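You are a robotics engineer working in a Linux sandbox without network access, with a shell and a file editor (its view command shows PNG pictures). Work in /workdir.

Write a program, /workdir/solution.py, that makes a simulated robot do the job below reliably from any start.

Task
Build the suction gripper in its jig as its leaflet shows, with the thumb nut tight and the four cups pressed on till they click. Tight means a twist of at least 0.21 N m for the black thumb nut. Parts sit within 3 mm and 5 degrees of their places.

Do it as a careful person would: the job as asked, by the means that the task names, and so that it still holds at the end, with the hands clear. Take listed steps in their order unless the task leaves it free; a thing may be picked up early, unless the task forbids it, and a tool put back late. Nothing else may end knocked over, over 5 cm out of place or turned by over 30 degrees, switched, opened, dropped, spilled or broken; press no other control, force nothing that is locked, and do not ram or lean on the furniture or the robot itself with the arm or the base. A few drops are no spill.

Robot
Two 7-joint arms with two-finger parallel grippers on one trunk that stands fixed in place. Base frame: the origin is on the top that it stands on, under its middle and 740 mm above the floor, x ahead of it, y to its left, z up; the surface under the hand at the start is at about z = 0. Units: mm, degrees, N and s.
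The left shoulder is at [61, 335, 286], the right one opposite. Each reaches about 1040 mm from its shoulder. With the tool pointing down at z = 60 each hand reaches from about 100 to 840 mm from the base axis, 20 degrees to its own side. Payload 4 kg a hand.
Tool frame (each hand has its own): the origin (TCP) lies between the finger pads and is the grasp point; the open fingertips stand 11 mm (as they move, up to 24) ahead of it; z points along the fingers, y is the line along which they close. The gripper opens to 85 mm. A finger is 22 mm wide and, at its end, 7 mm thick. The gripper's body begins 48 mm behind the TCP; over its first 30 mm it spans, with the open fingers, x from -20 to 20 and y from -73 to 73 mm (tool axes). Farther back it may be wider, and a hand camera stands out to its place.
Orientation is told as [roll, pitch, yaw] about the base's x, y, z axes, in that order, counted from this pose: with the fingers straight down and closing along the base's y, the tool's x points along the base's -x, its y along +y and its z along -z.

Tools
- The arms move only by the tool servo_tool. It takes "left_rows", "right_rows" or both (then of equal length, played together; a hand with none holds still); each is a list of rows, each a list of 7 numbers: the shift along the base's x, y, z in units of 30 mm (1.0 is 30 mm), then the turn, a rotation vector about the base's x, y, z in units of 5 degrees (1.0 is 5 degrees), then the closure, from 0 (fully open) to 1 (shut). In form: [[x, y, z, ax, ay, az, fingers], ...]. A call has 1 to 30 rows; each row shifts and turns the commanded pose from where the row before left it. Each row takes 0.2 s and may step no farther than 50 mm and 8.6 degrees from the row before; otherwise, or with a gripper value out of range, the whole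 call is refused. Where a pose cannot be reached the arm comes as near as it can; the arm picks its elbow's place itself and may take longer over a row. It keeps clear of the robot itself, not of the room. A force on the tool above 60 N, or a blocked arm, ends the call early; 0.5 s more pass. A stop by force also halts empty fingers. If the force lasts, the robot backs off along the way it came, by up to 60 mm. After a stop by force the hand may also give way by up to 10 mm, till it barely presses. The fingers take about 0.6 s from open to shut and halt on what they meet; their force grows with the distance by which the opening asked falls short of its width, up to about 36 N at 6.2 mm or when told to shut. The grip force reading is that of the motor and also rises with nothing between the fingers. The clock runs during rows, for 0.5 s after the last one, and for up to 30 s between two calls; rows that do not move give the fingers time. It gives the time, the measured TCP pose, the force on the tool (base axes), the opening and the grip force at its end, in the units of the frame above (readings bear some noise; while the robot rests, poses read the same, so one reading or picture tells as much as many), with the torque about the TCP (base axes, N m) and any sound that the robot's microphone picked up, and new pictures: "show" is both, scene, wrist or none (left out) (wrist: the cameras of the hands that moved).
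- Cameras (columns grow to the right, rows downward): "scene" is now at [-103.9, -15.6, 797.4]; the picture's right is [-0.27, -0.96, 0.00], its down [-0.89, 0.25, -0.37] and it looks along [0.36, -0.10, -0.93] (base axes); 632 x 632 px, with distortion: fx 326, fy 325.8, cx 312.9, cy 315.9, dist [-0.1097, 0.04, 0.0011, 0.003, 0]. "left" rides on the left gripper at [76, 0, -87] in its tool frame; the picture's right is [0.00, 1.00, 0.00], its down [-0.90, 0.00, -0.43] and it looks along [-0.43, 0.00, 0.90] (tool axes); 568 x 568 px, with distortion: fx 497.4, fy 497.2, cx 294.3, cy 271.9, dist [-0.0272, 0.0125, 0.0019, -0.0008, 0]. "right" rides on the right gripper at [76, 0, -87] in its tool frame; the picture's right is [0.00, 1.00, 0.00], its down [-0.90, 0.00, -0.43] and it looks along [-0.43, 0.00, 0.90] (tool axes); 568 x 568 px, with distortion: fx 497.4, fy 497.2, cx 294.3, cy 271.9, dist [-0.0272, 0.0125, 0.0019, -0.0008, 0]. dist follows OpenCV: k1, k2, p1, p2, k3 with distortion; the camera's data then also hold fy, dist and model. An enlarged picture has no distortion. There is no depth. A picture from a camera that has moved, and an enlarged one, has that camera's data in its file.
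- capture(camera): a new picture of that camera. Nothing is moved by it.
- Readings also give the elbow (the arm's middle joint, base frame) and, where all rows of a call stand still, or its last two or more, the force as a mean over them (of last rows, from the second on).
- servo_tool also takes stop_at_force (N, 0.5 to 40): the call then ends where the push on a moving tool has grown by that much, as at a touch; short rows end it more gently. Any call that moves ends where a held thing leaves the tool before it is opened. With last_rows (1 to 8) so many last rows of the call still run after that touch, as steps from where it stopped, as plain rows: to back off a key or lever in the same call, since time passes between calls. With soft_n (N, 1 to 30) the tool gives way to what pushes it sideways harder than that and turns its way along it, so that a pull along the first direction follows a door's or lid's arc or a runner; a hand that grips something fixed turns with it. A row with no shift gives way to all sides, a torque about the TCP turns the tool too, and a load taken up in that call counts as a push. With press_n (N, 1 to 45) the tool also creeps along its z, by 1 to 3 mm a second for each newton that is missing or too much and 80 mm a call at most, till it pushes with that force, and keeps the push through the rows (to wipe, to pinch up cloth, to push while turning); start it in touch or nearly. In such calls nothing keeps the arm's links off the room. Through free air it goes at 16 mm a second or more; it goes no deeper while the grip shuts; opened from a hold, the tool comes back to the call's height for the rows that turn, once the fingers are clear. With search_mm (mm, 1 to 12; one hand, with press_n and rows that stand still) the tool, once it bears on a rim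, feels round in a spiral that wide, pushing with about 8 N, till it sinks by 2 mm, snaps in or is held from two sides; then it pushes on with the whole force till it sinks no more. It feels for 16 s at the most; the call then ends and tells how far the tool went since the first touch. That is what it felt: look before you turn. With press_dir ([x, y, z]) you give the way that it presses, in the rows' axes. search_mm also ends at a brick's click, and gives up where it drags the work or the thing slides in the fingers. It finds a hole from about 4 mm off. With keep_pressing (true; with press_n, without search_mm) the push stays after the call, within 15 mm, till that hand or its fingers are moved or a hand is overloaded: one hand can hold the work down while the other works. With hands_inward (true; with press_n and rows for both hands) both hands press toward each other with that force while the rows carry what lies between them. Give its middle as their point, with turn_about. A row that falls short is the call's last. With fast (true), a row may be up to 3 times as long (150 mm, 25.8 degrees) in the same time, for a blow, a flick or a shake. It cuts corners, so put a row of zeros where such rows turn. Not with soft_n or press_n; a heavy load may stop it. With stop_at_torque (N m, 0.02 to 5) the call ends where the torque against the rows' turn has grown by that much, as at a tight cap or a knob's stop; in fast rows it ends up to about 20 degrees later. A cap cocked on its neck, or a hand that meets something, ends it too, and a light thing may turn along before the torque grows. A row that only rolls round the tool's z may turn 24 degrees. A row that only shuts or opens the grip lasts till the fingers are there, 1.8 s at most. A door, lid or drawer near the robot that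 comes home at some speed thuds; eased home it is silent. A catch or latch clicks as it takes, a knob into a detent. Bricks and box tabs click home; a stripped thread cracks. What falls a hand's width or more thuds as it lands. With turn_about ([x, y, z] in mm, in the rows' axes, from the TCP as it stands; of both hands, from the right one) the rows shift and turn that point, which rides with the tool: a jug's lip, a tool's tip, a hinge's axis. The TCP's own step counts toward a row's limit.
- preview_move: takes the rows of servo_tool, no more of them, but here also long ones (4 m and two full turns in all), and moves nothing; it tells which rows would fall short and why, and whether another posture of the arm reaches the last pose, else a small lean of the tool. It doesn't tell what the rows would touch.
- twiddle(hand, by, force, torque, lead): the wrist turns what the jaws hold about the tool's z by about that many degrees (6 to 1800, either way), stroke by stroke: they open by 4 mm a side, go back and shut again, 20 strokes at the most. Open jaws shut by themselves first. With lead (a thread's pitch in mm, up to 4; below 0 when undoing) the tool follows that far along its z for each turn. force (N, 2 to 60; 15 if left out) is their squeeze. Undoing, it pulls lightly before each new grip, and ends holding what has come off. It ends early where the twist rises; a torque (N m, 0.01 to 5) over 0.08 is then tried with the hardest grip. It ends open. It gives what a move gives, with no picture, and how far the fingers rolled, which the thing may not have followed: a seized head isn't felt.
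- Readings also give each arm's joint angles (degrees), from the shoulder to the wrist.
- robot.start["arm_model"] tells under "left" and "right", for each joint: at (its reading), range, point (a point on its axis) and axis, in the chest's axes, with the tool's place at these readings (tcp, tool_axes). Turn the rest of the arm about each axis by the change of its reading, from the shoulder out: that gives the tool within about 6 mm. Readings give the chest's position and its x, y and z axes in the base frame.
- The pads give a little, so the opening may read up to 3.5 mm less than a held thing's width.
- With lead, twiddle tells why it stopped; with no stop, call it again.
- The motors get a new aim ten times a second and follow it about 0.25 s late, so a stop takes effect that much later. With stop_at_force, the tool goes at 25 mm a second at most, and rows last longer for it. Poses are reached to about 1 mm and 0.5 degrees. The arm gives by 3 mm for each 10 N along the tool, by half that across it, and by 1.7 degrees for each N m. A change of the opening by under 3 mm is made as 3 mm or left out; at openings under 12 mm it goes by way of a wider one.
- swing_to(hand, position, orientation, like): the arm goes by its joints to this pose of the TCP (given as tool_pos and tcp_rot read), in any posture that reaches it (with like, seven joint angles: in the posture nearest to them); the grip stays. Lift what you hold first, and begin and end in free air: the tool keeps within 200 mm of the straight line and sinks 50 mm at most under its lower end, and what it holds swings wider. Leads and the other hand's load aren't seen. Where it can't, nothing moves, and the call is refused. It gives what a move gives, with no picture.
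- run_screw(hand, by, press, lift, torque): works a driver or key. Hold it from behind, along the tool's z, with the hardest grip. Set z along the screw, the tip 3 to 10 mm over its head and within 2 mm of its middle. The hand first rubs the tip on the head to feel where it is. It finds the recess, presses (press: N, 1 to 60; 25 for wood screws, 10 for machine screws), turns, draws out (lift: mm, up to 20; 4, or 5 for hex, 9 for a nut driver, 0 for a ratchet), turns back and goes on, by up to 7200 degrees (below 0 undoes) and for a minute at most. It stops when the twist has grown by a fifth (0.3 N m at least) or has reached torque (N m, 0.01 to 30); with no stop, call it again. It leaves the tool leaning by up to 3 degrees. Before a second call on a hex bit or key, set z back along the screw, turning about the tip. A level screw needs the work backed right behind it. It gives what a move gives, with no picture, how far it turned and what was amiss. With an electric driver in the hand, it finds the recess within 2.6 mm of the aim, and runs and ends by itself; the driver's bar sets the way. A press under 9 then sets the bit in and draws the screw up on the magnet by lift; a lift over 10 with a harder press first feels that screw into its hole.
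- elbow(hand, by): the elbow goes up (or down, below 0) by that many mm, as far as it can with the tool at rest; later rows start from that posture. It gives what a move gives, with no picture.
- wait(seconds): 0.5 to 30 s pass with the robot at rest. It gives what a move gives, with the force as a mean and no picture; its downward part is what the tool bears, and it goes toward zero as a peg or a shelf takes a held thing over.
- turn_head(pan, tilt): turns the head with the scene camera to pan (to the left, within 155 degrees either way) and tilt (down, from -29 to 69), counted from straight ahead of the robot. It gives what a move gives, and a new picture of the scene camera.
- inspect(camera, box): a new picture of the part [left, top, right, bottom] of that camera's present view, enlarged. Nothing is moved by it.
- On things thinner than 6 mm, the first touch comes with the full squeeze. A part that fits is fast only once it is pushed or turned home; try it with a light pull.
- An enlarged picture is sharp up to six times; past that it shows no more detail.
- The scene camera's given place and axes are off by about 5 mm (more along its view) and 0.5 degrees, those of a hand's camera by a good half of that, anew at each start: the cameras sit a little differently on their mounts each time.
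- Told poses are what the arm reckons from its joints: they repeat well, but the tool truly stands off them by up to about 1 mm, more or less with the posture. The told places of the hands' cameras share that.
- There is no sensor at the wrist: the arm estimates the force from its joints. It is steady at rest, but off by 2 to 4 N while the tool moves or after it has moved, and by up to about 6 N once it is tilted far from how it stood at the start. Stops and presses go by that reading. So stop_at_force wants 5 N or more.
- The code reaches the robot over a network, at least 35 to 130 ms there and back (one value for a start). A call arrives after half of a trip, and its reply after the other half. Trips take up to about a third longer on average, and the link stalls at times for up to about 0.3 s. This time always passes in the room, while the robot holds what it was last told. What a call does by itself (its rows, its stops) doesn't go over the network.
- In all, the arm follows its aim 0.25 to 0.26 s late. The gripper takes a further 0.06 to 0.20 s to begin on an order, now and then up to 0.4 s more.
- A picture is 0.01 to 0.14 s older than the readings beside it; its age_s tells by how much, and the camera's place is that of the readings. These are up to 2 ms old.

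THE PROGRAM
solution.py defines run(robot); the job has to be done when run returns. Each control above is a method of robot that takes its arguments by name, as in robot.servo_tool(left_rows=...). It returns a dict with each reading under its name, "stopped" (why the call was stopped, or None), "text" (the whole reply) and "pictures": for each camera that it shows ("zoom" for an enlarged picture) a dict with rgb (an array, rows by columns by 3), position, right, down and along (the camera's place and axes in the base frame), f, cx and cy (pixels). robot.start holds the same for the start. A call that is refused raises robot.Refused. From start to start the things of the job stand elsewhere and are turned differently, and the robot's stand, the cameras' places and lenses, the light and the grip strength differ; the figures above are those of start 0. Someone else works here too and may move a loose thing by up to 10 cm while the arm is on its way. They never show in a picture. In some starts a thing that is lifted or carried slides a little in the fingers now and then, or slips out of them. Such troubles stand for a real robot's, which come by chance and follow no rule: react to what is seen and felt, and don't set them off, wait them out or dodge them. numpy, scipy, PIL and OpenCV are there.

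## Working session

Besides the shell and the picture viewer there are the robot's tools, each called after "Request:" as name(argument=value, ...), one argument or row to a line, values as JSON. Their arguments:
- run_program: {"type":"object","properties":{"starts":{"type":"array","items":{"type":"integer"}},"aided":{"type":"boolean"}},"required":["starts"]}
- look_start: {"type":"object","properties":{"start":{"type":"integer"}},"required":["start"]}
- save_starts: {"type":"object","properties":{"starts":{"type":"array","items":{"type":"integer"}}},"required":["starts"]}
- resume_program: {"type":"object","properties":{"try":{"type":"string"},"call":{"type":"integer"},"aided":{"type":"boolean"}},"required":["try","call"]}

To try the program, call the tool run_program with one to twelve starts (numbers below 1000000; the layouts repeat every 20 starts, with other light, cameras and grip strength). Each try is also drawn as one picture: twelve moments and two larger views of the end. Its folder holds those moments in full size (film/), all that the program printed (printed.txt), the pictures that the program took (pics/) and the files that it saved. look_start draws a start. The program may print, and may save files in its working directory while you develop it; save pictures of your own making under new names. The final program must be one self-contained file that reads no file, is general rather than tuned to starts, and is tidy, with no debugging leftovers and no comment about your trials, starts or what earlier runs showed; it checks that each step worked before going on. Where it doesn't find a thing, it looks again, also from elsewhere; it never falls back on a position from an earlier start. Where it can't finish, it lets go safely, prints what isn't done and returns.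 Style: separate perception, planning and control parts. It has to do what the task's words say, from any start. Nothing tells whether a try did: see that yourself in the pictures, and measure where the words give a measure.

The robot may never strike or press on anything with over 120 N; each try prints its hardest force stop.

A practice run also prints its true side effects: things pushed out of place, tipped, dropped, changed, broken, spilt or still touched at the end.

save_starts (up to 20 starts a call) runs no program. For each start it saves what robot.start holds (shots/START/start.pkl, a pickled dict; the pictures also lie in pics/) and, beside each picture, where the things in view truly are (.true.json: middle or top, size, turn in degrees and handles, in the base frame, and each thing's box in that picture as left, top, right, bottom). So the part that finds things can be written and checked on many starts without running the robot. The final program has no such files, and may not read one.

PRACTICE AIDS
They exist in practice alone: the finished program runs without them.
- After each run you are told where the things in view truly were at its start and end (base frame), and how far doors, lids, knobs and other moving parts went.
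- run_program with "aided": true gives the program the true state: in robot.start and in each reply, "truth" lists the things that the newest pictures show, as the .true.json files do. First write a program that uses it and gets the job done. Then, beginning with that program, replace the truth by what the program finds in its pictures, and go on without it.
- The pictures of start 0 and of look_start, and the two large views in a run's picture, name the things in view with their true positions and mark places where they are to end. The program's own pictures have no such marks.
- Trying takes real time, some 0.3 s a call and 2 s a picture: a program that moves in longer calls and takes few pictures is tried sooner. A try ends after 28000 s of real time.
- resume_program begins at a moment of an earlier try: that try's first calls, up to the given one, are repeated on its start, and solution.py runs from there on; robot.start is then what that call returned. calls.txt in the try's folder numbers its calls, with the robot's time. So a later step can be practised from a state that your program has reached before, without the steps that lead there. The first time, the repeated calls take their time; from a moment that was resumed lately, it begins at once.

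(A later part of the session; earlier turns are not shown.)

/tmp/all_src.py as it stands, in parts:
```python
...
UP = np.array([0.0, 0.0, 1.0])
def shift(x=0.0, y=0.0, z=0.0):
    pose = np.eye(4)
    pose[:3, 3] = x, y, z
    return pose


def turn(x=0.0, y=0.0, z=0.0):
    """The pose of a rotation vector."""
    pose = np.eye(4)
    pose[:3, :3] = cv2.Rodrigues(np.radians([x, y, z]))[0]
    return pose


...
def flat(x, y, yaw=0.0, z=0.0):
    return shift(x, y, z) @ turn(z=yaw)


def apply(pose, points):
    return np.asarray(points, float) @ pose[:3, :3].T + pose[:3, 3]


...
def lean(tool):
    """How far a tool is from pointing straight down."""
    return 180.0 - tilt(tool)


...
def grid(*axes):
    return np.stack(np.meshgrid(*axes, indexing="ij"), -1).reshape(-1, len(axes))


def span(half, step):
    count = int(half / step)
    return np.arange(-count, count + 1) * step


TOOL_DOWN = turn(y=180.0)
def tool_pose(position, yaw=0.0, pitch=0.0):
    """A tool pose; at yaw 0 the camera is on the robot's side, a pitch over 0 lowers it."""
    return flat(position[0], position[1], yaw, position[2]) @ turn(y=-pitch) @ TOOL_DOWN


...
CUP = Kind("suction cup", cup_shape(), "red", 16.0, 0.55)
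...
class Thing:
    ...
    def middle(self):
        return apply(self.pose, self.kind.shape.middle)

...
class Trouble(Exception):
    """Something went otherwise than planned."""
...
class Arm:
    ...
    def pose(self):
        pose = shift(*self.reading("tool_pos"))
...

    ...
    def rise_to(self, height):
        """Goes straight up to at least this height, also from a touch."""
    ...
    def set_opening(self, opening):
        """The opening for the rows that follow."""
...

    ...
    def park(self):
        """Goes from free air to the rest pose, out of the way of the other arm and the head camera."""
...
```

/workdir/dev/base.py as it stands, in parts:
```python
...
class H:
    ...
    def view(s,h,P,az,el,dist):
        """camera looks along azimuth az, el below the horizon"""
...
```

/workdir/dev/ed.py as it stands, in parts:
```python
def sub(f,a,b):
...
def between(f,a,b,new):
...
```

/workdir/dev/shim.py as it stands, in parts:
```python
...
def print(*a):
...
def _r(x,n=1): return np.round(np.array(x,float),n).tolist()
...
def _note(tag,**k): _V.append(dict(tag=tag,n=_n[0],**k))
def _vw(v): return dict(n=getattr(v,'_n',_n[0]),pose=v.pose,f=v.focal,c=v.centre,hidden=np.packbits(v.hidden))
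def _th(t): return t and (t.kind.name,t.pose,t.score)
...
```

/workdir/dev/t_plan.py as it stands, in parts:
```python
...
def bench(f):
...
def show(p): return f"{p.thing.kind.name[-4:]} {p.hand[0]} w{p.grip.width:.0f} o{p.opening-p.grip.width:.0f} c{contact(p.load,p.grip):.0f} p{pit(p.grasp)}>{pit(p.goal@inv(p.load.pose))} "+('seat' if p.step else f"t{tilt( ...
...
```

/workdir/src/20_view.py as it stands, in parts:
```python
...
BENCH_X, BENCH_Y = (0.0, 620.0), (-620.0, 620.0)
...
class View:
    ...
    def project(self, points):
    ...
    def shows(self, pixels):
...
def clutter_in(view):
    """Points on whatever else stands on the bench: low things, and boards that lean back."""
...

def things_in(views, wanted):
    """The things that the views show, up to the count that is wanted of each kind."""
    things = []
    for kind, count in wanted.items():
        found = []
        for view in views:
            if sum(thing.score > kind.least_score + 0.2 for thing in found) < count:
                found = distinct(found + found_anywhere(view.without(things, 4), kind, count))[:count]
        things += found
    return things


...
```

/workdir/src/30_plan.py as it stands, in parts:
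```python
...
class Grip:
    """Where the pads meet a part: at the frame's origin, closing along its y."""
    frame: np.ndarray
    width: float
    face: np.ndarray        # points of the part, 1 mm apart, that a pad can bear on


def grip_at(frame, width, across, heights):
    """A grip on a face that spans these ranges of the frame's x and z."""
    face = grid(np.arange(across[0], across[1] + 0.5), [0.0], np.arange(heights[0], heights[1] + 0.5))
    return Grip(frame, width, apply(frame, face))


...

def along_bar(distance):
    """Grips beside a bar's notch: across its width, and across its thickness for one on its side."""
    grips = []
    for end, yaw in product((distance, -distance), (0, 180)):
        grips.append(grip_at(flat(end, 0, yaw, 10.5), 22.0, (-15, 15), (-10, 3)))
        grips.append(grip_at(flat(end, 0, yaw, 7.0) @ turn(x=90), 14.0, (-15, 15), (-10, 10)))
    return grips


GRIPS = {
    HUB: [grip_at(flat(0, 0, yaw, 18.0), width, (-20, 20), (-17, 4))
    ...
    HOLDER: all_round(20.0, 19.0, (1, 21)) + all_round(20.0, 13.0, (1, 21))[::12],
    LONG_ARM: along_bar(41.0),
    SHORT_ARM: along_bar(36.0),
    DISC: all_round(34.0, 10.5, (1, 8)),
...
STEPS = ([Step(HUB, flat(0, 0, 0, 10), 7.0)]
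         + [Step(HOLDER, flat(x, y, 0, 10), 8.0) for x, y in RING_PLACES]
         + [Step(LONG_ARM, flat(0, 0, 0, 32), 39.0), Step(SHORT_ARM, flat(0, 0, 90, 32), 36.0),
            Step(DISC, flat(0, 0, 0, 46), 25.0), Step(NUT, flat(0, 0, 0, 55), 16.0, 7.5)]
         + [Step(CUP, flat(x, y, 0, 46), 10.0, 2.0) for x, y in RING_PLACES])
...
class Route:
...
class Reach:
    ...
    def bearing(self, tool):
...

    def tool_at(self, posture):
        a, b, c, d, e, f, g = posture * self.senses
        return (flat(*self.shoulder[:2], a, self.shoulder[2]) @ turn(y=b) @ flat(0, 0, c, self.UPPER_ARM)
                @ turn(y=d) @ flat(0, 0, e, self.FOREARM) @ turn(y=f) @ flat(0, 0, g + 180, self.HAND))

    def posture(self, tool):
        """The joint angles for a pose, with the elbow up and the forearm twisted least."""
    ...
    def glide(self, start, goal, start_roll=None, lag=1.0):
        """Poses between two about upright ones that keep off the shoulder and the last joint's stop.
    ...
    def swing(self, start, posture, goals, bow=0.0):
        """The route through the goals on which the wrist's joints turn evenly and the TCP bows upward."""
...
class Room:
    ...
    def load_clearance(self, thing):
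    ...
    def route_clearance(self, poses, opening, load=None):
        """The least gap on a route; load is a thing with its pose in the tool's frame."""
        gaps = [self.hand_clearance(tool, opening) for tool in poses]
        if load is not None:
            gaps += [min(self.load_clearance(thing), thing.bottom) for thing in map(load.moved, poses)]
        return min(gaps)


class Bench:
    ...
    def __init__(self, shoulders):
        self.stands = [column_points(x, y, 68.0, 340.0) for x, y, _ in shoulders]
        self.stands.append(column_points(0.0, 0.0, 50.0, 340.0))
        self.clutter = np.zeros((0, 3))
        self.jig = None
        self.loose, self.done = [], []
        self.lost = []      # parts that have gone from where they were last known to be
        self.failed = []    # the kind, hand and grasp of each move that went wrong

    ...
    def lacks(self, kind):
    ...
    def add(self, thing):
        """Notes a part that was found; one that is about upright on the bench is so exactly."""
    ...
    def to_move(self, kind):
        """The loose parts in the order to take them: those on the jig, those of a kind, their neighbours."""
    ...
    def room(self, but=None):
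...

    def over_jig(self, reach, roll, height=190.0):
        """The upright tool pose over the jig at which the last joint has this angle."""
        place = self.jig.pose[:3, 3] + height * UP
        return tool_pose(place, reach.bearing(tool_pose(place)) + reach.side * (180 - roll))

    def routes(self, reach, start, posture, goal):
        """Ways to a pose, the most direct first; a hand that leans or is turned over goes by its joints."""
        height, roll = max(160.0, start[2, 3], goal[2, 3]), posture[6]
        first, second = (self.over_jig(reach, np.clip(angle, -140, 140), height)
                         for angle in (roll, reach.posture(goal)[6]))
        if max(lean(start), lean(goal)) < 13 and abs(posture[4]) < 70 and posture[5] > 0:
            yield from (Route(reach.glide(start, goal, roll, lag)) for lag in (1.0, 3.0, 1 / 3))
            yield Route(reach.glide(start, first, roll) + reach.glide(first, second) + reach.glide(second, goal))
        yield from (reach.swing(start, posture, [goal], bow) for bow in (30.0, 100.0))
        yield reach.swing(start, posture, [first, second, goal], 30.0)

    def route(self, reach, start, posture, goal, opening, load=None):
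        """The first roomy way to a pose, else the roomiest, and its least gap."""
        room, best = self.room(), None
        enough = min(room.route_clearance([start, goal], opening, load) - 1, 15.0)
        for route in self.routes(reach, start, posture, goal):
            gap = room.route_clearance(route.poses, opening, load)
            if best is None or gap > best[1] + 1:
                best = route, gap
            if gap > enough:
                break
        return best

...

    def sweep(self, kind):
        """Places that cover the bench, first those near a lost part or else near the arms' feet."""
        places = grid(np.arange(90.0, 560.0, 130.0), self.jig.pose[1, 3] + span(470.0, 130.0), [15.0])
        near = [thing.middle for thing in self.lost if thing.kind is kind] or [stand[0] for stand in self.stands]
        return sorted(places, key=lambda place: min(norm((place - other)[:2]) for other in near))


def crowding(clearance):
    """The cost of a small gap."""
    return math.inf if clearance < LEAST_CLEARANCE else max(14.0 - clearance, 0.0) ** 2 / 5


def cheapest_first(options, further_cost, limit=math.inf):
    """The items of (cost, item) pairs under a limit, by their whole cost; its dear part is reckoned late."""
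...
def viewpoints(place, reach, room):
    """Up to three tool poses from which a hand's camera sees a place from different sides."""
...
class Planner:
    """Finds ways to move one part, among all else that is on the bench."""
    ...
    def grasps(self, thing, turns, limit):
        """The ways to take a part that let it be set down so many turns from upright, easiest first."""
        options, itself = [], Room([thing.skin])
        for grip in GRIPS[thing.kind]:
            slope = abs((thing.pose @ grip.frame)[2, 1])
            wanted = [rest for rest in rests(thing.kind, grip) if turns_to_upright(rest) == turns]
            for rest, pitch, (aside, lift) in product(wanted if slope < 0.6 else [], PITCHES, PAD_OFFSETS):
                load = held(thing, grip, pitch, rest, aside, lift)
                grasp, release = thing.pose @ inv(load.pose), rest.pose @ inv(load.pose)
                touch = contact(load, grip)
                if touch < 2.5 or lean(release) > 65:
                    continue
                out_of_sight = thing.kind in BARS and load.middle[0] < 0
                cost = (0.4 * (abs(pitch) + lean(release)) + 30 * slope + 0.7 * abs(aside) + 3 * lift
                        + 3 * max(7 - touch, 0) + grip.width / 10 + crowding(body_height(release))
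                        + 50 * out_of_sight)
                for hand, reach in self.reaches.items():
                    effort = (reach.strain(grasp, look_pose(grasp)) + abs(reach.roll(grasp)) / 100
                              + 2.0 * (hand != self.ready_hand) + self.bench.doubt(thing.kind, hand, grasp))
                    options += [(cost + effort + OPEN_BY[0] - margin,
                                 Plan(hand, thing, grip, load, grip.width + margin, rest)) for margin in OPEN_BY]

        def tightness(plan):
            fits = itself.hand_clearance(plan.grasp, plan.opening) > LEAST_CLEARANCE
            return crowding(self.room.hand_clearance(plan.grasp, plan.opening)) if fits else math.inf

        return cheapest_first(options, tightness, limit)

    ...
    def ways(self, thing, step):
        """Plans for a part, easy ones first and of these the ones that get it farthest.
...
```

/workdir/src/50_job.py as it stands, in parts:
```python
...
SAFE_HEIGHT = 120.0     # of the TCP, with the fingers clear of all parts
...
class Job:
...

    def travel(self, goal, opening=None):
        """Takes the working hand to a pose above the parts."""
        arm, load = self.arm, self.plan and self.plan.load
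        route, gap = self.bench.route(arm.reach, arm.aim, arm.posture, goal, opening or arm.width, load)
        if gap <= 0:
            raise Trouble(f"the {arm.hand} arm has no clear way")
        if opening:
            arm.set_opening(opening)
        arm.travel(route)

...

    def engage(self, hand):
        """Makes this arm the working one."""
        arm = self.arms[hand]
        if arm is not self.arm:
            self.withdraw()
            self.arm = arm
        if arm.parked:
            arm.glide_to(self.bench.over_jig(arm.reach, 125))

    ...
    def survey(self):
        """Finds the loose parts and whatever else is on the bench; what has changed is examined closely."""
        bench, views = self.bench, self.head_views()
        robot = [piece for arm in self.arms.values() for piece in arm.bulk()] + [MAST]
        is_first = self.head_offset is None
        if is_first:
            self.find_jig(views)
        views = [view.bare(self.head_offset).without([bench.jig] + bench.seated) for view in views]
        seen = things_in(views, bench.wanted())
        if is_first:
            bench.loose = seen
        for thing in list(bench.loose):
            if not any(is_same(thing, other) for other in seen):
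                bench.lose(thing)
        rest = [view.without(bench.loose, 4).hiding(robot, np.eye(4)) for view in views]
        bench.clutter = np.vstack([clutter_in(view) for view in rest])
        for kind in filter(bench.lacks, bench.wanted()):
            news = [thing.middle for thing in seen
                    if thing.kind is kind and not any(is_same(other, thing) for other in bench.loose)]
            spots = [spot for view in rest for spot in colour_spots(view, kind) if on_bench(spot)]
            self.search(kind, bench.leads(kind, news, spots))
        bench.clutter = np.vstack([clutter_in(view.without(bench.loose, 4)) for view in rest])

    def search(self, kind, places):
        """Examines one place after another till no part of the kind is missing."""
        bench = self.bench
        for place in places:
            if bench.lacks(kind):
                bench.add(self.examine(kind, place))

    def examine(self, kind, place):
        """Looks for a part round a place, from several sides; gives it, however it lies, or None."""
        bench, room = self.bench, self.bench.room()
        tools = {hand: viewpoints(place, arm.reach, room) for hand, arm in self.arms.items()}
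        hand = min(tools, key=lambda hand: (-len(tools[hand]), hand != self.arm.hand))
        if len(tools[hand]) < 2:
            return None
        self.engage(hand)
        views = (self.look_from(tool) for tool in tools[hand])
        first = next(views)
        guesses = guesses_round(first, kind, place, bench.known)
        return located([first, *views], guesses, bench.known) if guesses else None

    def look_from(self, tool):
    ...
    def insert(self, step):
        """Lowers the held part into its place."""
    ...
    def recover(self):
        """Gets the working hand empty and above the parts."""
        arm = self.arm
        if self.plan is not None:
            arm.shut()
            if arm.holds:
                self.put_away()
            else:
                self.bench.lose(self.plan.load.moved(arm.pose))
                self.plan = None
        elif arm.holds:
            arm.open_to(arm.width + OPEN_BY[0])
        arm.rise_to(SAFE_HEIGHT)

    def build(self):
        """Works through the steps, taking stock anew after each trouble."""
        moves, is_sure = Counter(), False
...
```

```bash
cd /workdir && python3 dev/lg.py 024_start14 286 408 | grep -v "PLACE\|HELD\|GAP\|AGAIN" | cut -c1-220; python3 dev/lg.py 024_start14 396 407 -a | cut -c1-170|grep " t"; cd dev; python3 rec.py 024_start14 323
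```

```text
===== 024_start14
286 t737 n15 d[0.0,0.0,-20.5] r {'stop_at_force': 25.0} p[222.8,-98.3,76.2] r[-0.2,-10.0,-164.9] F[-0.8,-0.1,1.3] w31.2 j[-12,127,-1,34,-34] e661 STOP=row 9 TOUCH | heard: snap
292 GUESS suction cup at [90.0,30.0,15.0] [(57,-4,22,0.37),(58,-45,45,0.36),(25,-31,135,0.35),(29,-33,22,0.32)] TRUE None cpu2
300 LOCATED suction cup NONE cpu12
314 GUESS suction cup at [220.0,-360.0,15.0] [(254,-408,112,0.28),(295,-423,45,0.27),(212,-432,45,0.26),(270,-407,112,0.25)] TRUE ([203.0,-468.0,15.0],0) cpu2
323 LOCATED suction cup NONE cpu9
328 GUESS suction cup at [90.0,-230.0,15.0] [(84,-281,22,0.27),(92,-305,22,0.22),(15,-283,90,0.21),(103,-270,45,0.21)] TRUE None cpu2
338 LOCATED suction cup NONE cpu10
352 GUESS suction cup at [220.0,290.0,15.0] [] TRUE None cpu1
358 GUESS suction cup at [90.0,-100.0,15.0] [(68,-26,68,0.41),(64,-37,68,0.37),(15,-40,135,0.36),(24,-32,158,0.33)] TRUE None cpu1
365 LOCATED suction cup NONE cpu10
372 GUESS suction cup at [220.0,-230.0,15.0] [(270,-166,158,0.69),(270,-173,22,0.66),(269,-161,158,0.6),(278,-174,22,0.53)] TRUE ([270.0,-166.0,62.0],0) cpu2
384 LOCATED suction cup NONE cpu9
395 GUESS suction cup at [90.0,160.0,15.0] [(31,99,112,0.23),(82,120,45,0.21)] TRUE None cpu2
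400 TIGHT route 5.8
407 LOCATED suction cup NONE cpu8
407 TIGHT route 0.0
407 suction cup: the right arm has no clear way
408 TIGHT route 0.0
408 suction cup: the right arm has no clear way
396 t948 n1 d[0.0,0.0,0.0] r  p[109.5,126.3,159.7] r[0.0,-15.0,120.2] F[1.5,-1.3,0.4] w84.7 j[1,110,-18,38,-123] e672
397 t950 swing_t r {'like': [1,104,-12,44,-97]} p[103.4,137.6,187.2] r[-7.8,-10.3,154.8] F[1.4,-0.1,2.1] w84.7 j[0,104,-12,44,-98] e675
398 t952 swing_t r {'like': [1,97,-6,51,-72]} p[96.3,149.3,188.5] r[-7.3,-2.7,-172.5] F[-0.6,-0.3,0.1] w84.7 j[0,97,-5,51,-72] e666
399 t954 swing_t r {'like': [0,90,0,58,-46]} p[90.0,159.7,164.7] r[-0.1,0.2,-140.1] F[0.4,-1.8,0.6] w84.7 j[0,90,0,58,-46] e642
401 t955 n1 d[0.0,0.0,0.0] r  p[90.1,159.6,164.6] r[-0.1,0.2,-140.2] F[0.5,-1.9,0.7] w84.7 j[0,90,0,57,-46] e642
402 t957 swing_t r {'like': [0,93,4,56,-19]} p[82.6,157.6,221.8] r[1.0,7.6,-108.4] F[0.6,1.1,-0.9] w84.7 j[-2,93,5,56,-21] e670
403 t959 swing_t r {'like': [0,95,8,55,7]} p[75.5,155.8,256.3] r[8.2,9.9,-76.1] F[0.2,0.8,-1.2] w84.7 j[0,95,7,55,8] e684
404 t961 swing_t r {'like': [0,97,11,54,34]} p[67.9,153.2,254.9] r[14.8,3.4,-44.6] F[0.2,-1.3,0.4] w84.7 j[-3,97,12,54,34] e686
405 t964 swing_t r {'like': [0,98,15,52,61]} p[61.2,150.5,218.6] r[11.9,-8.3,-13.7] F[-1.3,-0.3,0.8] w84.7 j[-3,98,16,53,60] e675
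406 t966 swing_t r {'like': [0,98,19,51,88]} p[53.7,146.4,159.6] r[0.2,-14.9,19.9] F[0.0,0.0,-1.4] w84.7 j[-4,98,21,51,86] e652
407 suction cup: the right arm has no clear way
```

View /tmp/a.png

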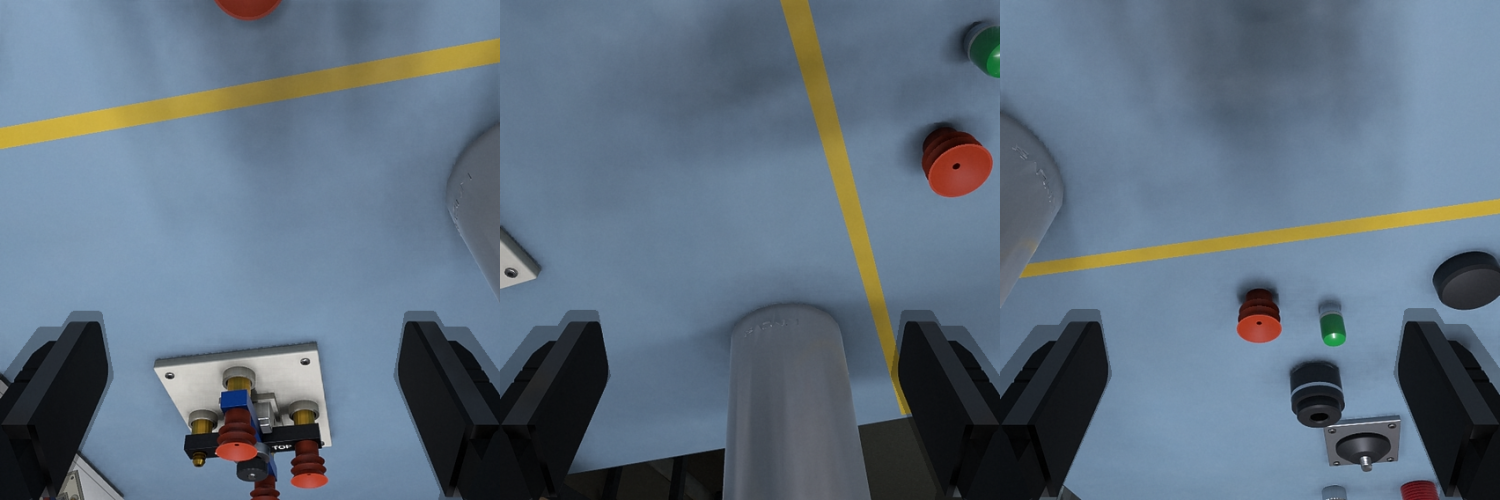

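```bash
cd /workdir && python3 - <<'E'
import sys; sys.path.insert(0,'dev')
from ed import *
P,J,V='src/30_plan.py','src/50_job.py','src/20_view.py'
sub(P,'''    face: np.ndarray        # points of the part, 1 mm apart, that a pad can bear on


def grip_at(frame, width, across, heights):''','''    face: np.ndarray        # points of the part, 1 mm apart, that a pad can bear on
    cost: float


def grip_at(frame, width, across, heights, cost=0.0):''')
sub(P,'return Grip(frame, width, apply(frame, face))','return Grip(frame, width, apply(frame, face), cost + width / 10)')
sub(P,'3 * max(7 - touch, 0) + grip.width / 10 + crowding','3 * max(7 - touch, 0) + grip.cost + crowding')
between(P,'def along_bar','GRIPS = {','''def along_bar(*distances):
    """Grips beside a bar's notch: across its width, and across its thickness for one on its side."""
    grips = []
    for distance, end, yaw in product(distances, (1, -1), (0, 180)):
        cost = (distance - distances[0]) / 2
        grips.append(grip_at(flat(end * distance, 0, yaw, 10.5), 22.0, (-10, 10), (-10, 3), cost))
        grips.append(grip_at(flat(end * distance, 0, yaw, 7.0) @ turn(x=90), 14.0, (-10, 10), (-10, 10), cost))
    return grips


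''')
sub(P,'along_bar(41.0)','along_bar(41.0, 55.0, 68.0)')
sub(P,'along_bar(36.0)','along_bar(36.0, 52.0)')
sub(P,'''        self.clutter = np.zeros((0, 3))
''','''        self.clutter = np.zeros((0, 3))
        self.unseen = np.zeros((0, 3))      # places, 10 mm apart, that the head doesn't see
''')
between(P,'    def over_jig(self','    def route(self','''    def over_jig(self, reach, roll, height=190.0):
        return reach.upright_at(self.jig.pose[:3, 3] + height * UP, roll)

    def routes(self, reach, start, posture, goal):
        """Ways to a pose, the most direct first; a hand that leans or is turned over goes by its joints."""
        height, roll = max(160.0, start[2, 3], goal[2, 3]), posture[6]
        ends = (start, roll), (goal, reach.posture(goal)[6])
        detours = [[reach.in_the_aisle(tool[1, 3], height, angle) for tool, angle in ends],
                   [self.over_jig(reach, angle, height) for _, angle in ends]]
        if max(lean(start), lean(goal)) < 13 and abs(posture[4]) < 70 and posture[5] > 0:
            yield from (Route(reach.glide(start, goal, roll, lag)) for lag in (1.0, 3.0, 1 / 3))
            yield from (Route(reach.glide(start, a, roll) + reach.glide(a, b) + reach.glide(b, goal))
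                        for a, b in detours)
        yield from (reach.swing(start, posture, [goal], bow) for bow in (30.0, 100.0))
        yield from (reach.swing(start, posture, [*detour, goal], 30.0) for detour in detours)

''')
sub(P,'''    def tool_at(self, posture):''','''    def upright_at(self, place, roll):
        """The upright tool pose at a place with the last joint at this angle, or as near as is easy."""
        return tool_pose(place, self.bearing(tool_pose(place)) + self.side * (180 - np.clip(roll, -135, 135)))

    def in_the_aisle(self, y, height, roll):
        """An upright pose between the robot's stands and the leaflets, where the hand can turn freely."""
        return self.upright_at((300.0, np.clip(y, self.shoulder[1] - 580, self.shoulder[1] + 580), height), roll)

    def tool_at(self, posture):''')
sub(P,'''            gaps += [min(self.load_clearance(thing), thing.bottom) for thing in map(load.moved, poses)]
        return min(gaps)''','''            gaps += [min(self.load_clearance(thing), thing.bottom) for thing in map(load.moved, poses)]
        return min(gaps) - 2.0 * sum(gap <= 0 for gap in gaps)''')
sub(P,'''        """The least gap on a route; load is a thing with its pose in the tool's frame."""''','''        """The least gap on a route, under 0 the more it touches; load is a thing in the tool's frame."""''')
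between(P,'    def sweep(self, kind):','def crowding','''    def sweep(self, kind):
        """Places that cover the bench, first those that the head doesn't see and near a lost part or the jig."""
        places = grid(np.arange(90.0, 560.0, 130.0), self.jig.pose[1, 3] + span(520.0, 130.0), [15.0])
        near = [thing.middle for thing in self.lost if thing.kind is kind] or [self.jig.middle]

        def remoteness(place):
            unseen = np.count_nonzero(np.abs(self.unseen - place).max(1) < 65)
            return min(norm(place - other) for other in near) - 30 * math.sqrt(unseen)

        return sorted(filter(on_bench, places), key=remoteness)


''')
sub(V,'''def things_in(views, wanted):''','''def unseen_in(views):
    """Places on the bench, 10 mm apart, that none of the views shows."""
    places = grid(np.arange(*BENCH_X, 10.0), np.arange(*BENCH_Y, 10.0), [5.0])
    return places[~np.any([view.shows(view.project(places)) for view in views], 0)]


def things_in(views, wanted):''')
between(J,'    def travel(self','    def engage','''    def travel(self, goal, opening=None, least_gap=0.0):
        """Takes the working hand to a pose above the parts."""
        arm, load = self.arm, self.plan and self.plan.load
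        route, gap = self.bench.route(arm.reach, arm.aim, arm.posture, goal, opening or arm.width, load)
        if gap <= least_gap:
            raise Trouble(f"the {arm.hand} arm has no clear way")
        if opening:
            arm.set_opening(opening)
        arm.travel(route)

    def centre(self):
        """Takes the working hand upright over the jig, by the roomiest way that there is."""
        arm = self.arm
        if not arm.parked and self.bench.jig is not None:
            self.travel(self.bench.over_jig(arm.reach, arm.posture[6]), least_gap=-math.inf)

    def withdraw(self):
        self.centre()
        self.arm.park()

''')
sub(J,'''        bench.clutter = np.vstack([clutter_in(view) for view in rest])
        for kind''','''        bench.clutter, bench.unseen = np.vstack([clutter_in(view) for view in rest]), unseen_in(rest)
        for kind''')
between(J,'    def search(self','    def examine','''    def search(self, kind, places):
        """Examines one place after another till no part of the kind is missing."""
        for place in places:
            try:
                if self.bench.lacks(kind):
                    self.bench.add(self.examine(kind, place))
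            except Trouble as trouble:
                print(f"looking for the {kind.name}: {trouble}")
                self.recover()

''')
sub(J,'''        arm.rise_to(SAFE_HEIGHT)

    def build''','''        arm.rise_to(SAFE_HEIGHT)
        self.centre()

    def build''')
sub(J,'''"""Gets the working hand empty and above the parts."""''','''"""Gets the working hand empty and over the jig."""''')
E
cat > dev/xdis.py <<'E'


# three views of each foreign thing
def _build(self):
    b=self.bench; self.recover(); self.survey(); y=b.jig.pose[1,3]; x=b.jig.pose[0,3]-320
    for p in [(405+x,y-370),(305+x,y-390),(395+x,y-470),(285+x,y-480),(445+x,y-560),(520+x,y),(110,330),(70,30)]:
        place=np.array([*p,15.]); room=b.room()
        tools={h:viewpoints(place,a.reach,room) for h,a in self.arms.items()}
        h=min(tools,key=lambda h:(-len(tools[h]),h!=self.arm.hand))
        if len(tools[h])<2: print('NO VIEW',p); continue
        try:
            self.engage(h); vs=[self.look_from(t) for t in tools[h]]
            _note('foreign',views=[_vw(v) for v in vs],place=place,known=[_th(o) for o in b.known],truth=_truth.get('now'))
        except Trouble as e: print('TROUBLE',e); self.recover()
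    print('SWEEP',[_r(p[:2],0) for p in b.sweep(CUP)[:10]])
    b.done=list(STEPS)
Job.build=_build
E
./build.sh dev/xdis.py; cat > dev/t_one.py <<'E'
from t_plan import *
f=sorted(glob.glob('/workdir/runs/024_start15/survey*.pkl'),key=lambda f:int(f.split('survey')[-1][:-4]))[-1]
b=bench(f); b.done=STEPS[:6]; s=STEPS[6]; t=b.to_move(s.kind)[0]
print([show(p)+f' x{p.load.middle[0]:.0f}' for p in islice(Planner(b,R,'left',t).ways(t,s),3)])
f=sorted(glob.glob('/workdir/runs/024_start14/survey*.pkl'),key=lambda f:int(f.split('survey')[-1][:-4]))[-1]
b=bench(f); r=R['right']; T=shift(53.8,146.5,159.6); T[:3,:3]=Rotation.from_euler('xyz',[0.2,-15,19.9],degrees=True).as_matrix(); T=T@TOOL_DOWN
print([round(b.room().route_clearance(x.poses,85),1) for x in b.routes(r,T,r.posture(T),b.over_jig(r,-100,150))])
E
cd dev; python3 t_one.py
```

```text
2218 solution.py
[' arm l w22 o18 c130 p0>0 seat x58', ' arm r w22 o18 c130 p0>0 seat x58', ' arm l w22 o18 c173 p0>0 seat x52']
[np.float64(4.1), np.float64(0.4), np.float64(42.7), np.float64(-4.0)]
```

Request:
run_program(
  starts=[19],
  aided=true,
)

```text
start 19: the program ran to its end; ended at 239 s after 142 calls; force stops 0; side effects: none; picture: runs/025_start19/film.png
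truly, at the start (base frame, mm): gripper hub middle [305.0, 309.0, 31.0], turned 130.0 degrees; brass cup holder middle [291.0, 10.0, 23.0], turned -25.0 degrees; brass cup holder middle [199.0, -28.0, 23.0], turned 170.0 degrees; brass cup holder middle [201.0, -156.0, 23.0], turned 143.0 degrees; brass cup holder middle [185.0, 81.0, 23.0], turned 59.0 degrees; long blue arm middle [340.0, 413.0, 7.0], turned -3.0 degrees; short black arm middle [457.0, 370.0, 7.0], turned 99.0 degrees; black thumb nut middle [462.0, 108.0, 7.0], turned -146.0 degrees; red suction cup middle [473.0, 202.0, 15.0], turned 168.0 degrees; red suction cup middle [390.0, 1.0, 15.0], turned -161.0 degrees; red suction cup middle [242.0, -85.0, 15.0], turned 132.0 degrees; red suction cup middle [422.0, -134.0, 15.0], turned 109.0 degrees; black top cover middle [405.0, -220.0, 9.0], turned 180.0 degrees; green light insert middle [305.0, -240.0, 16.0], turned 180.0 degrees; gripper leaflet middle [634.0, 150.0, 133.0], turned -90.0 degrees; orange lens middle [395.0, -320.0, 26.0], turned 180.0 degrees
truly, at the end (base frame, mm): gripper hub middle [305.0, 309.0, 31.0], turned 130.0 degrees; brass cup holder middle [291.0, 10.0, 23.0], turned -25.0 degrees; brass cup holder middle [199.0, -28.0, 23.0], turned 170.0 degrees; brass cup holder middle [201.0, -156.0, 23.0], turned 143.0 degrees; brass cup holder middle [185.0, 81.0, 23.0], turned 59.0 degrees; long blue arm middle [340.0, 413.0, 7.0], turned -3.0 degrees; short black arm middle [457.0, 370.0, 7.0], turned 99.0 degrees; black thumb nut middle [462.0, 108.0, 7.0], turned -146.0 degrees; red suction cup middle [473.0, 202.0, 15.0], turned 168.0 degrees; red suction cup middle [390.0, 1.0, 15.0], turned -161.0 degrees; red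 suction cup middle [242.0, -85.0, 15.0], turned 132.0 degrees; red suction cup middle [422.0, -134.0, 15.0], turned 109.0 degrees; red light insert middle [445.0, -410.0, 16.0], turned 180.0 degrees; stack light leaflet middle [634.0, -470.0, 133.0], turned -90.0 degrees; orange lens middle [395.0, -320.0, 26.0], turned 180.0 degrees; black terminal base middle [285.0, -330.0, 21.0], turned 180.0 degrees
```

```bash
cd /workdir; ls; ls runs | tail -12; wc -l src/*.py; python3 dev/ev.py 025 | head -60
```

```text
build.sh
dev
pics
runs
shots
solution.py
src
start0
021_start0
021_start3
022_start0
023_start12
023_start13
023_start19
024_start14
024_start15
024_start16
024_start17
024_start18
025_start19
  104 src/00_head.py
  249 src/10_shapes.py
  533 src/20_view.py
  582 src/30_plan.py
  217 src/40_arm.py
  403 src/50_job.py
 2088 total
===== 025_start19
29 MISSING
121 NO VIEW (110,330)
135 SWEEP [[350,149],[350,279],[220,149],[90,19],[90,279],[350,19],[220,409],[220,279],[90,409],[220,19]]
142 cpu 14
```

```bash
cd /workdir; cat src/00_head.py src/10_shapes.py; cat dev/xdis.py
```

```text
"""Builds the suction gripper in its jig.

The file has five parts: geometry (poses and the shapes of the kit), perception
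(pictures to poses), planning (grasps and paths), control (one arm) and the job.
Units are mm, degrees and N; a pose is a 4 x 4 matrix in the base frame.
"""
import copy
import heapq
import math
from collections import Counter
from dataclasses import dataclass, replace
from functools import cached_property
from itertools import chain, islice, product

import cv2
import numpy as np
from numpy.linalg import inv, norm
from scipy.ndimage import gaussian_filter1d, median_filter
from scipy.optimize import least_squares
from scipy.spatial import cKDTree
from scipy.spatial.transform import Rotation

# =============================================================================
# Geometry
# =============================================================================

UP = np.array([0.0, 0.0, 1.0])


def shift(x=0.0, y=0.0, z=0.0):
    pose = np.eye(4)
    pose[:3, 3] = x, y, z
    return pose


def turn(x=0.0, y=0.0, z=0.0):
    """The pose of a rotation vector."""
    pose = np.eye(4)
    pose[:3, :3] = cv2.Rodrigues(np.radians([x, y, z]))[0]
    return pose


def twist(six):
    return shift(*six[:3]) @ turn(*six[3:])


def flat(x, y, yaw=0.0, z=0.0):
    return shift(x, y, z) @ turn(z=yaw)


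def apply(pose, points):
    return np.asarray(points, float) @ pose[:3, :3].T + pose[:3, 3]


def rotation_vector(pose):
    return Rotation.from_matrix(pose[:3, :3]).as_rotvec(degrees=True)


def rigid(pose):
    """The nearest pose without stretch."""
    return shift(*pose[:3, 3]) @ turn(*rotation_vector(pose))


def heading(pose):
    """The yaw of a pose whose y axis is about level."""
    return math.degrees(math.atan2(-pose[0, 1], pose[1, 1]))


def angle_between(a, b):
    return math.degrees(math.atan2(norm(np.cross(a, b)), np.dot(a, b)))


def tilt(pose):
    return angle_between(pose[:3, 2], UP)


def lean(tool):
    """How far a tool is from pointing straight down."""
    return 180.0 - tilt(tool)


def wrap(angle, period=360.0):
    return (angle + period / 2) % period - period / 2


def raised(pose, height):
    return shift(z=height) @ pose


def grid(*axes):
    return np.stack(np.meshgrid(*axes, indexing="ij"), -1).reshape(-1, len(axes))


def span(half, step):
    count = int(half / step)
    return np.arange(-count, count + 1) * step


TOOL_DOWN = turn(y=180.0)


def tool_pose(position, yaw=0.0, pitch=0.0):
    """A tool pose; at yaw 0 the camera is on the robot's side, a pitch over 0 lowers it."""
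    return flat(position[0], position[1], yaw, position[2]) @ turn(y=-pitch) @ TOOL_DOWN


def outline_of(x0, y0, x1, y1, z):
    corners = [(x0, y0, z), (x1, y0, z), (x1, y1, z), (x0, y1, z)]
    return [(corners[i - 1], corners[i]) for i in range(4)]


def posts_of(x0, y0, x1, y1, z0, z1):
    return [((x, y, z0), (x, y, z1)) for x in (x0, x1) for y in (y0, y1)]


def line_points(a, b, step):
    """Points along a line, each with its direction."""
    a, b = np.array(a, float), np.array(b, float)
    count = max(1, round(norm(b - a) / step))
    points = a + np.outer((np.arange(count) + 0.5) / count, b - a)
    return np.hstack([points, np.tile((b - a) / norm(b - a), (count, 1))])


def ring_points(x, y, z, radius, step):
    """Points round a level circle, each with its direction."""
    count = max(12, round(2 * np.pi * radius / step))
    angle = (np.arange(count) + 0.5) * 2 * np.pi / count
    cos, sin, level = np.cos(angle), np.sin(angle), np.zeros(count)
    return np.column_stack([x + radius * cos, y + radius * sin, z + level, -sin, cos, level])


class Shape:
    """A solid of boxes and turned bodies less bores, with the edges that pictures show of it.

    A box is (low corner, high corner), a turned body (x, y, [(radius, z), ...]), a bore
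    (x, y, radius, floor) and a ring (x, y, z, radius).
    """

    SIGHT_STEPS = np.concatenate([np.arange(0.4, 4.0, 0.6), np.arange(4.0, 60.0, 2.5)])

    def __init__(self, boxes=(), turned=(), bores=(), lines=(), rings=(), step=1.5):
        self.boxes = [np.sort(np.array(box, float), axis=0) for box in boxes]
        self.turned = [(x, y, np.array(profile, float)) for x, y, profile in turned]
        self.bores, self.step = bores, step
        self.walls = [(x, y, low, high) for x, y, profile in self.turned
                      for low, high in zip(profile, profile[1:]) if high[1] - low[1] > 2.5]
        self.creases = np.vstack([np.zeros((0, 6))] + [line_points(*l, step) for l in lines]
                                 + [ring_points(*r, step) for r in rings])
        self.pieces = [grid(*box.T) for box in self.boxes]
        self.pieces += [np.vstack([ring_points(x, y, z, r, 3.0)[:, :3] for r, z in pair])
                        for x, y, profile in self.turned for pair in zip(profile, profile[1:])]
        corners = np.vstack(self.pieces)
        self.low, self.high = corners.min(0), corners.max(0)
        self.middle = (self.low + self.high) / 2

    def contains(self, points, margin=0.1):
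        x, y, z = np.moveaxis(points, -1, 0)
        inside = np.zeros(x.shape, bool)
        for low, high in self.boxes:
            inside |= np.all((points > low + margin) & (points < high - margin), -1)
        for cx, cy, profile in self.turned:
            radius = np.interp(z, profile[:, 1], profile[:, 0]) - margin
            inside |= ((z > profile[0, 1] + margin) & (z < profile[-1, 1] - margin)
                       & (np.hypot(x - cx, y - cy) < radius))
        for cx, cy, radius, floor in self.bores:
            inside &= (np.hypot(x - cx, y - cy) > radius + margin) | (z < floor - margin)
        return inside

    def in_sight(self, points, eye, margin=0.1):
        """Which points the shape doesn't hide from an eye."""
        sight = (eye - points) / norm(eye - points, axis=1, keepdims=True)
        rays = points[:, None] + sight[:, None] * self.SIGHT_STEPS[:, None]
        return ~self.contains(rays, margin).any(1)

    def edges(self, eye):
        """The edge points seen from an eye in the shape's frame, and their directions."""
        found = [self.creases]
        for x, y, (r0, z0), (r1, z1) in self.walls:
            radius_at_eye = r0 + (r1 - r0) * (eye[2] - z0) / (z1 - z0)
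            cosine = radius_at_eye / max(math.hypot(eye[0] - x, eye[1] - y), 1e-6)
            if abs(cosine) < 0.98:
                for side in (-1, 1):
                    angle = math.atan2(eye[1] - y, eye[0] - x) + side * math.acos(cosine)
                    cos, sin = math.cos(angle), math.sin(angle)
                    found.append(line_points((x + r0 * cos, y + r0 * sin, z0),
                                             (x + r1 * cos, y + r1 * sin, z1), self.step))
        found = np.vstack(found)
        found = found[self.in_sight(found[:, :3], eye)]
        return found[:, :3], found[:, 3:]

    @cached_property
    def skin(self):
        """Points spread over the surface."""
        found = []
        for low, high in self.boxes:
            axes = [np.linspace(a, b, int((b - a) / 5) + 2) for a, b in zip(low, high)]
            points = grid(*axes)
            found.append(points[np.any(np.isclose(points, low) | np.isclose(points, high), 1)])
        for x, y, profile in self.turned:
            for low, high in zip(profile, profile[1:]):
                for radius, z in np.linspace(low, high, int(norm(high - low) / 5) + 2):
                    found.append(ring_points(x, y, z, radius, 5.0)[:, :3])
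        return np.vstack(found)


RING_PLACES = [(66.0, 0.0), (-66.0, 0.0), (0.0, 50.0), (0.0, -50.0)]
CORNERS = [(1, 1), (1, -1), (-1, 1), (-1, -1)]


def jig_shape():
    outer, inner, plate, frame, ring = (33.04, 26.06), (28.63, 21.58), 10.0, 16.3, 18.1
    boxes = [((-90, -72, 0), (90, 72, plate))]
    for side in (-1, 1):
        boxes.append(((-outer[0], side * inner[1], 0), (outer[0], side * outer[1], frame)))
        boxes.append(((side * inner[0], -outer[1], 0), (side * outer[0], outer[1], frame)))
    lines = outline_of(-89.64, -71.7, 89.64, 71.7, 8.6)
    for x, y in (outer, inner):
        lines += outline_of(-x, -y, x, y, plate) + outline_of(-x, -y, x, y, frame)
    circles = [(ring, 14.46), (plate, 14.46), (ring, 11.3), (16.5, 10.4), (plate, 10.4)]
    rings = [(x, y, z, radius) for x, y in RING_PLACES for z, radius in circles]
    rings += [(77.93 * i, 59.97 * j, 12.0, 3.76) for i, j in CORNERS]
    bores = [(x, y, radius, floor) for x, y in RING_PLACES for radius, floor in ((10.4, plate), (11.3, 16.5))]
    turned = [(x, y, [(14.46, plate - 1), (14.46, ring)]) for x, y in RING_PLACES]
    return Shape(boxes, turned, bores, lines, rings, step=2.5)


def hub_shape():
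    x, y, body, top = 27.75, 20.75, 22.0, 28.0
    blocks = [(12.1 * i, 12.2 * j, x * i, y * j) for i, j in CORNERS]
    boxes = [((-x, -y, 0), (x, y, body))] + [((a, b, 0), (c, d, top)) for a, b, c, d in blocks]
    lines = outline_of(-x, -y, x, y, 0) + posts_of(-x, -y, x, y, 0, top)
    lines += [line for block in blocks for line in outline_of(*block, top)]
    for side in (-1, 1):
        lines.append(((-12.1, side * y, body), (12.1, side * y, body)))
        lines.append(((side * x, -12.2, body), (side * x, 12.2, body)))
    stud = [(4.0, body), (4.0, 59.8), (3.0, 61.0)]
    return Shape(boxes, [(0, 0, stud)], lines=lines, rings=[(0, 0, 61.0, 3.0)])


def arm_shape(half_length, hole_place, notch_up):
    x, y, top, notch = half_length - 0.13, 10.86, 14.0, 11.55
    web = (0.0, 6.85) if notch_up else (7.15, top)
    whole, cut, floor = (0.0, top, web[1]) if notch_up else (top, 0.0, web[0])
    boxes = [((side * notch, -y, 0), (side * x, y, top)) for side in (-1, 1)]
    boxes.append(((-x, -y, web[0]), (x, y, web[1])))
    lines = (outline_of(notch, -y, x, y, cut) + outline_of(-x, -y, -notch, y, cut)
             + outline_of(-x, -y, x, y, whole) + outline_of(-notch, -y, notch, y, floor)
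             + posts_of(-x, -y, x, y, 0, top) + posts_of(-notch, -y, notch, y, floor, cut))
    rings = [(side * hole_place, 0, z, 7.0) for side in (-1, 1) for z in (0, top)]
    rings += [(0, 0, z, 5.0) for z in web]
    bores = [(-hole_place, 0, 7.0, -1), (hole_place, 0, 7.0, -1), (0, 0, 5.0, -1)]
    return Shape(boxes, (), bores, lines, rings, step=2.0)


def round_shape(profile, circles, bores=()):
    return Shape(turned=[(0, 0, profile)], bores=[(0, 0, *bore) for bore in bores],
                 rings=[(0, 0, z, radius) for radius, z in circles], step=1.0)


def holder_shape():
    profile = [(9.93, 0), (9.93, 21.3), (6.04, 21.31), (6.04, 43), (4.02, 46)]
    return round_shape(profile, [profile[0], profile[1], profile[3], profile[4], (1.93, 46)])


def disc_shape():
    profile = [(17, 0), (17, 8.55), (16.55, 9)]
    return round_shape(profile, [(17, 0.3), (16.8, 8.8), (4.9, 8.7), (4.9, 0.3)], [(4.9, -1)])


def nut_shape():
    profile = [(10, 0), (10, 4), (13.35, 4.01), (13.35, 13.7), (13.1, 14)]
    circles = [profile[0], (13.2, 4.01), profile[4], (4.3, 14), (4.3, 0)]
    return round_shape(profile, circles, [(4.3, -1)])


def cup_shape():
    profile = [(10.55, 0), (10.55, 10), (15.03, 14.4), (11.1, 17.5), (15.45, 21.4),
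               (11.1, 23.9), (15.9, 30)]
    hollow = [(5.0, 24.4), (9.0, 25.8), (12.0, 27.4), (14.3, 29.2)]
    return round_shape(profile, profile[::2] + [(1.92, 24.5)], hollow)


def finger_reach(width):
    """How far the fingertips stand ahead of the TCP at this opening."""
    return 24.3 - 57 * (1 - math.sqrt(1 - ((width / 2 - 5.5) / 57) ** 2))


def hand_boxes(width):
    """The fingers, the gripper's body and the camera, as boxes in the tool's frame."""
    tip, pad = finger_reach(width), width / 2
    boxes = [((-20, -50, -80), (20, 50, -48)), ((-46, -46, -360), (46, 46, -75)),
             ((40, -46, -125), (100, 46, -70))]
    for side in (-1, 1):
        boxes += [((-11, side * pad, tip - 7), (11, side * (pad + 7), tip)),
                  ((-11, side * pad, tip - 38), (11, side * (pad + 13), tip - 7)),
                  ((-20, side * pad, -70), (20, side * (pad + 31), tip - 36))]
    return [np.sort(np.array(box, float), axis=0) for box in boxes]


HAND_CAMERA = (76.0, 0.0, -87.0)
MAST = grid((-60, 70), (-55, 55), (0, 300))


@dataclass(frozen=True, eq=False)
class Kind:
    """What is known of a thing beforehand."""
    name: str
    shape: Shape
    colour: str
    girth: float            # half the width of its outline
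    least_score: float      # a fit that scores less is something else
    yaw_step: float = 0.0   # the step of a search through its yaw; 0 for round things


JIG = Kind("jig", jig_shape(), "pale", 72.0, 0.5, 3.0)
HUB = Kind("hub", hub_shape(), "pale", 22.0, 0.4, 6.0)
HOLDER = Kind("cup holder", holder_shape(), "brass", 10.0, 0.42)
LONG_ARM = Kind("long blue arm", arm_shape(79.0, 66.0, True), "blue", 12.0, 0.5, 3.0)
SHORT_ARM = Kind("short black arm", arm_shape(63.0, 50.0, False), "dark", 12.0, 0.5, 3.0)
DISC = Kind("clamp disc", disc_shape(), "pale", 16.0, 0.5)
NUT = Kind("thumb nut", nut_shape(), "dark", 14.0, 0.6)
CUP = Kind("suction cup", cup_shape(), "red", 16.0, 0.55)
BARS = (LONG_ARM, SHORT_ARM)


@dataclass(eq=False)
class Thing:
    kind: Kind
    pose: np.ndarray
    score: float = 0.0

    @property
    def middle(self):
        return apply(self.pose, self.kind.shape.middle)

    @property
    def skin(self):
        return apply(self.pose, self.kind.shape.skin)

    @property
    def bottom(self):
        return self.skin[:, 2].min()

    @property
    def top(self):
        return self.skin[:, 2].max()

    def moved(self, motion):
        return Thing(self.kind, motion @ self.pose, self.score)

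    def share_within(self, other, margin):
        """The share of its surface that lies deeper than margin inside another thing."""
        return other.kind.shape.contains(apply(inv(other.pose), self.skin), margin).mean()


# three views of each foreign thing
def _build(self):
    b=self.bench; self.recover(); self.survey(); y=b.jig.pose[1,3]; x=b.jig.pose[0,3]-320
    for p in [(405+x,y-370),(305+x,y-390),(395+x,y-470),(285+x,y-480),(445+x,y-560),(520+x,y),(110,330),(70,30)]:
        place=np.array([*p,15.]); room=b.room()
        tools={h:viewpoints(place,a.reach,room) for h,a in self.arms.items()}
        h=min(tools,key=lambda h:(-len(tools[h]),h!=self.arm.hand))
        if len(tools[h])<2: print('NO VIEW',p); continue
        try:
            self.engage(h); vs=[self.look_from(t) for t in tools[h]]
            _note('foreign',views=[_vw(v) for v in vs],place=place,known=[_th(o) for o in b.known],truth=_truth.get('now'))
        except Trouble as e: print('TROUBLE',e); self.recover()
    print('SWEEP',[_r(p[:2],0) for p in b.sweep(CUP)[:10]])
    b.done=list(STEPS)
Job.build=_build
```

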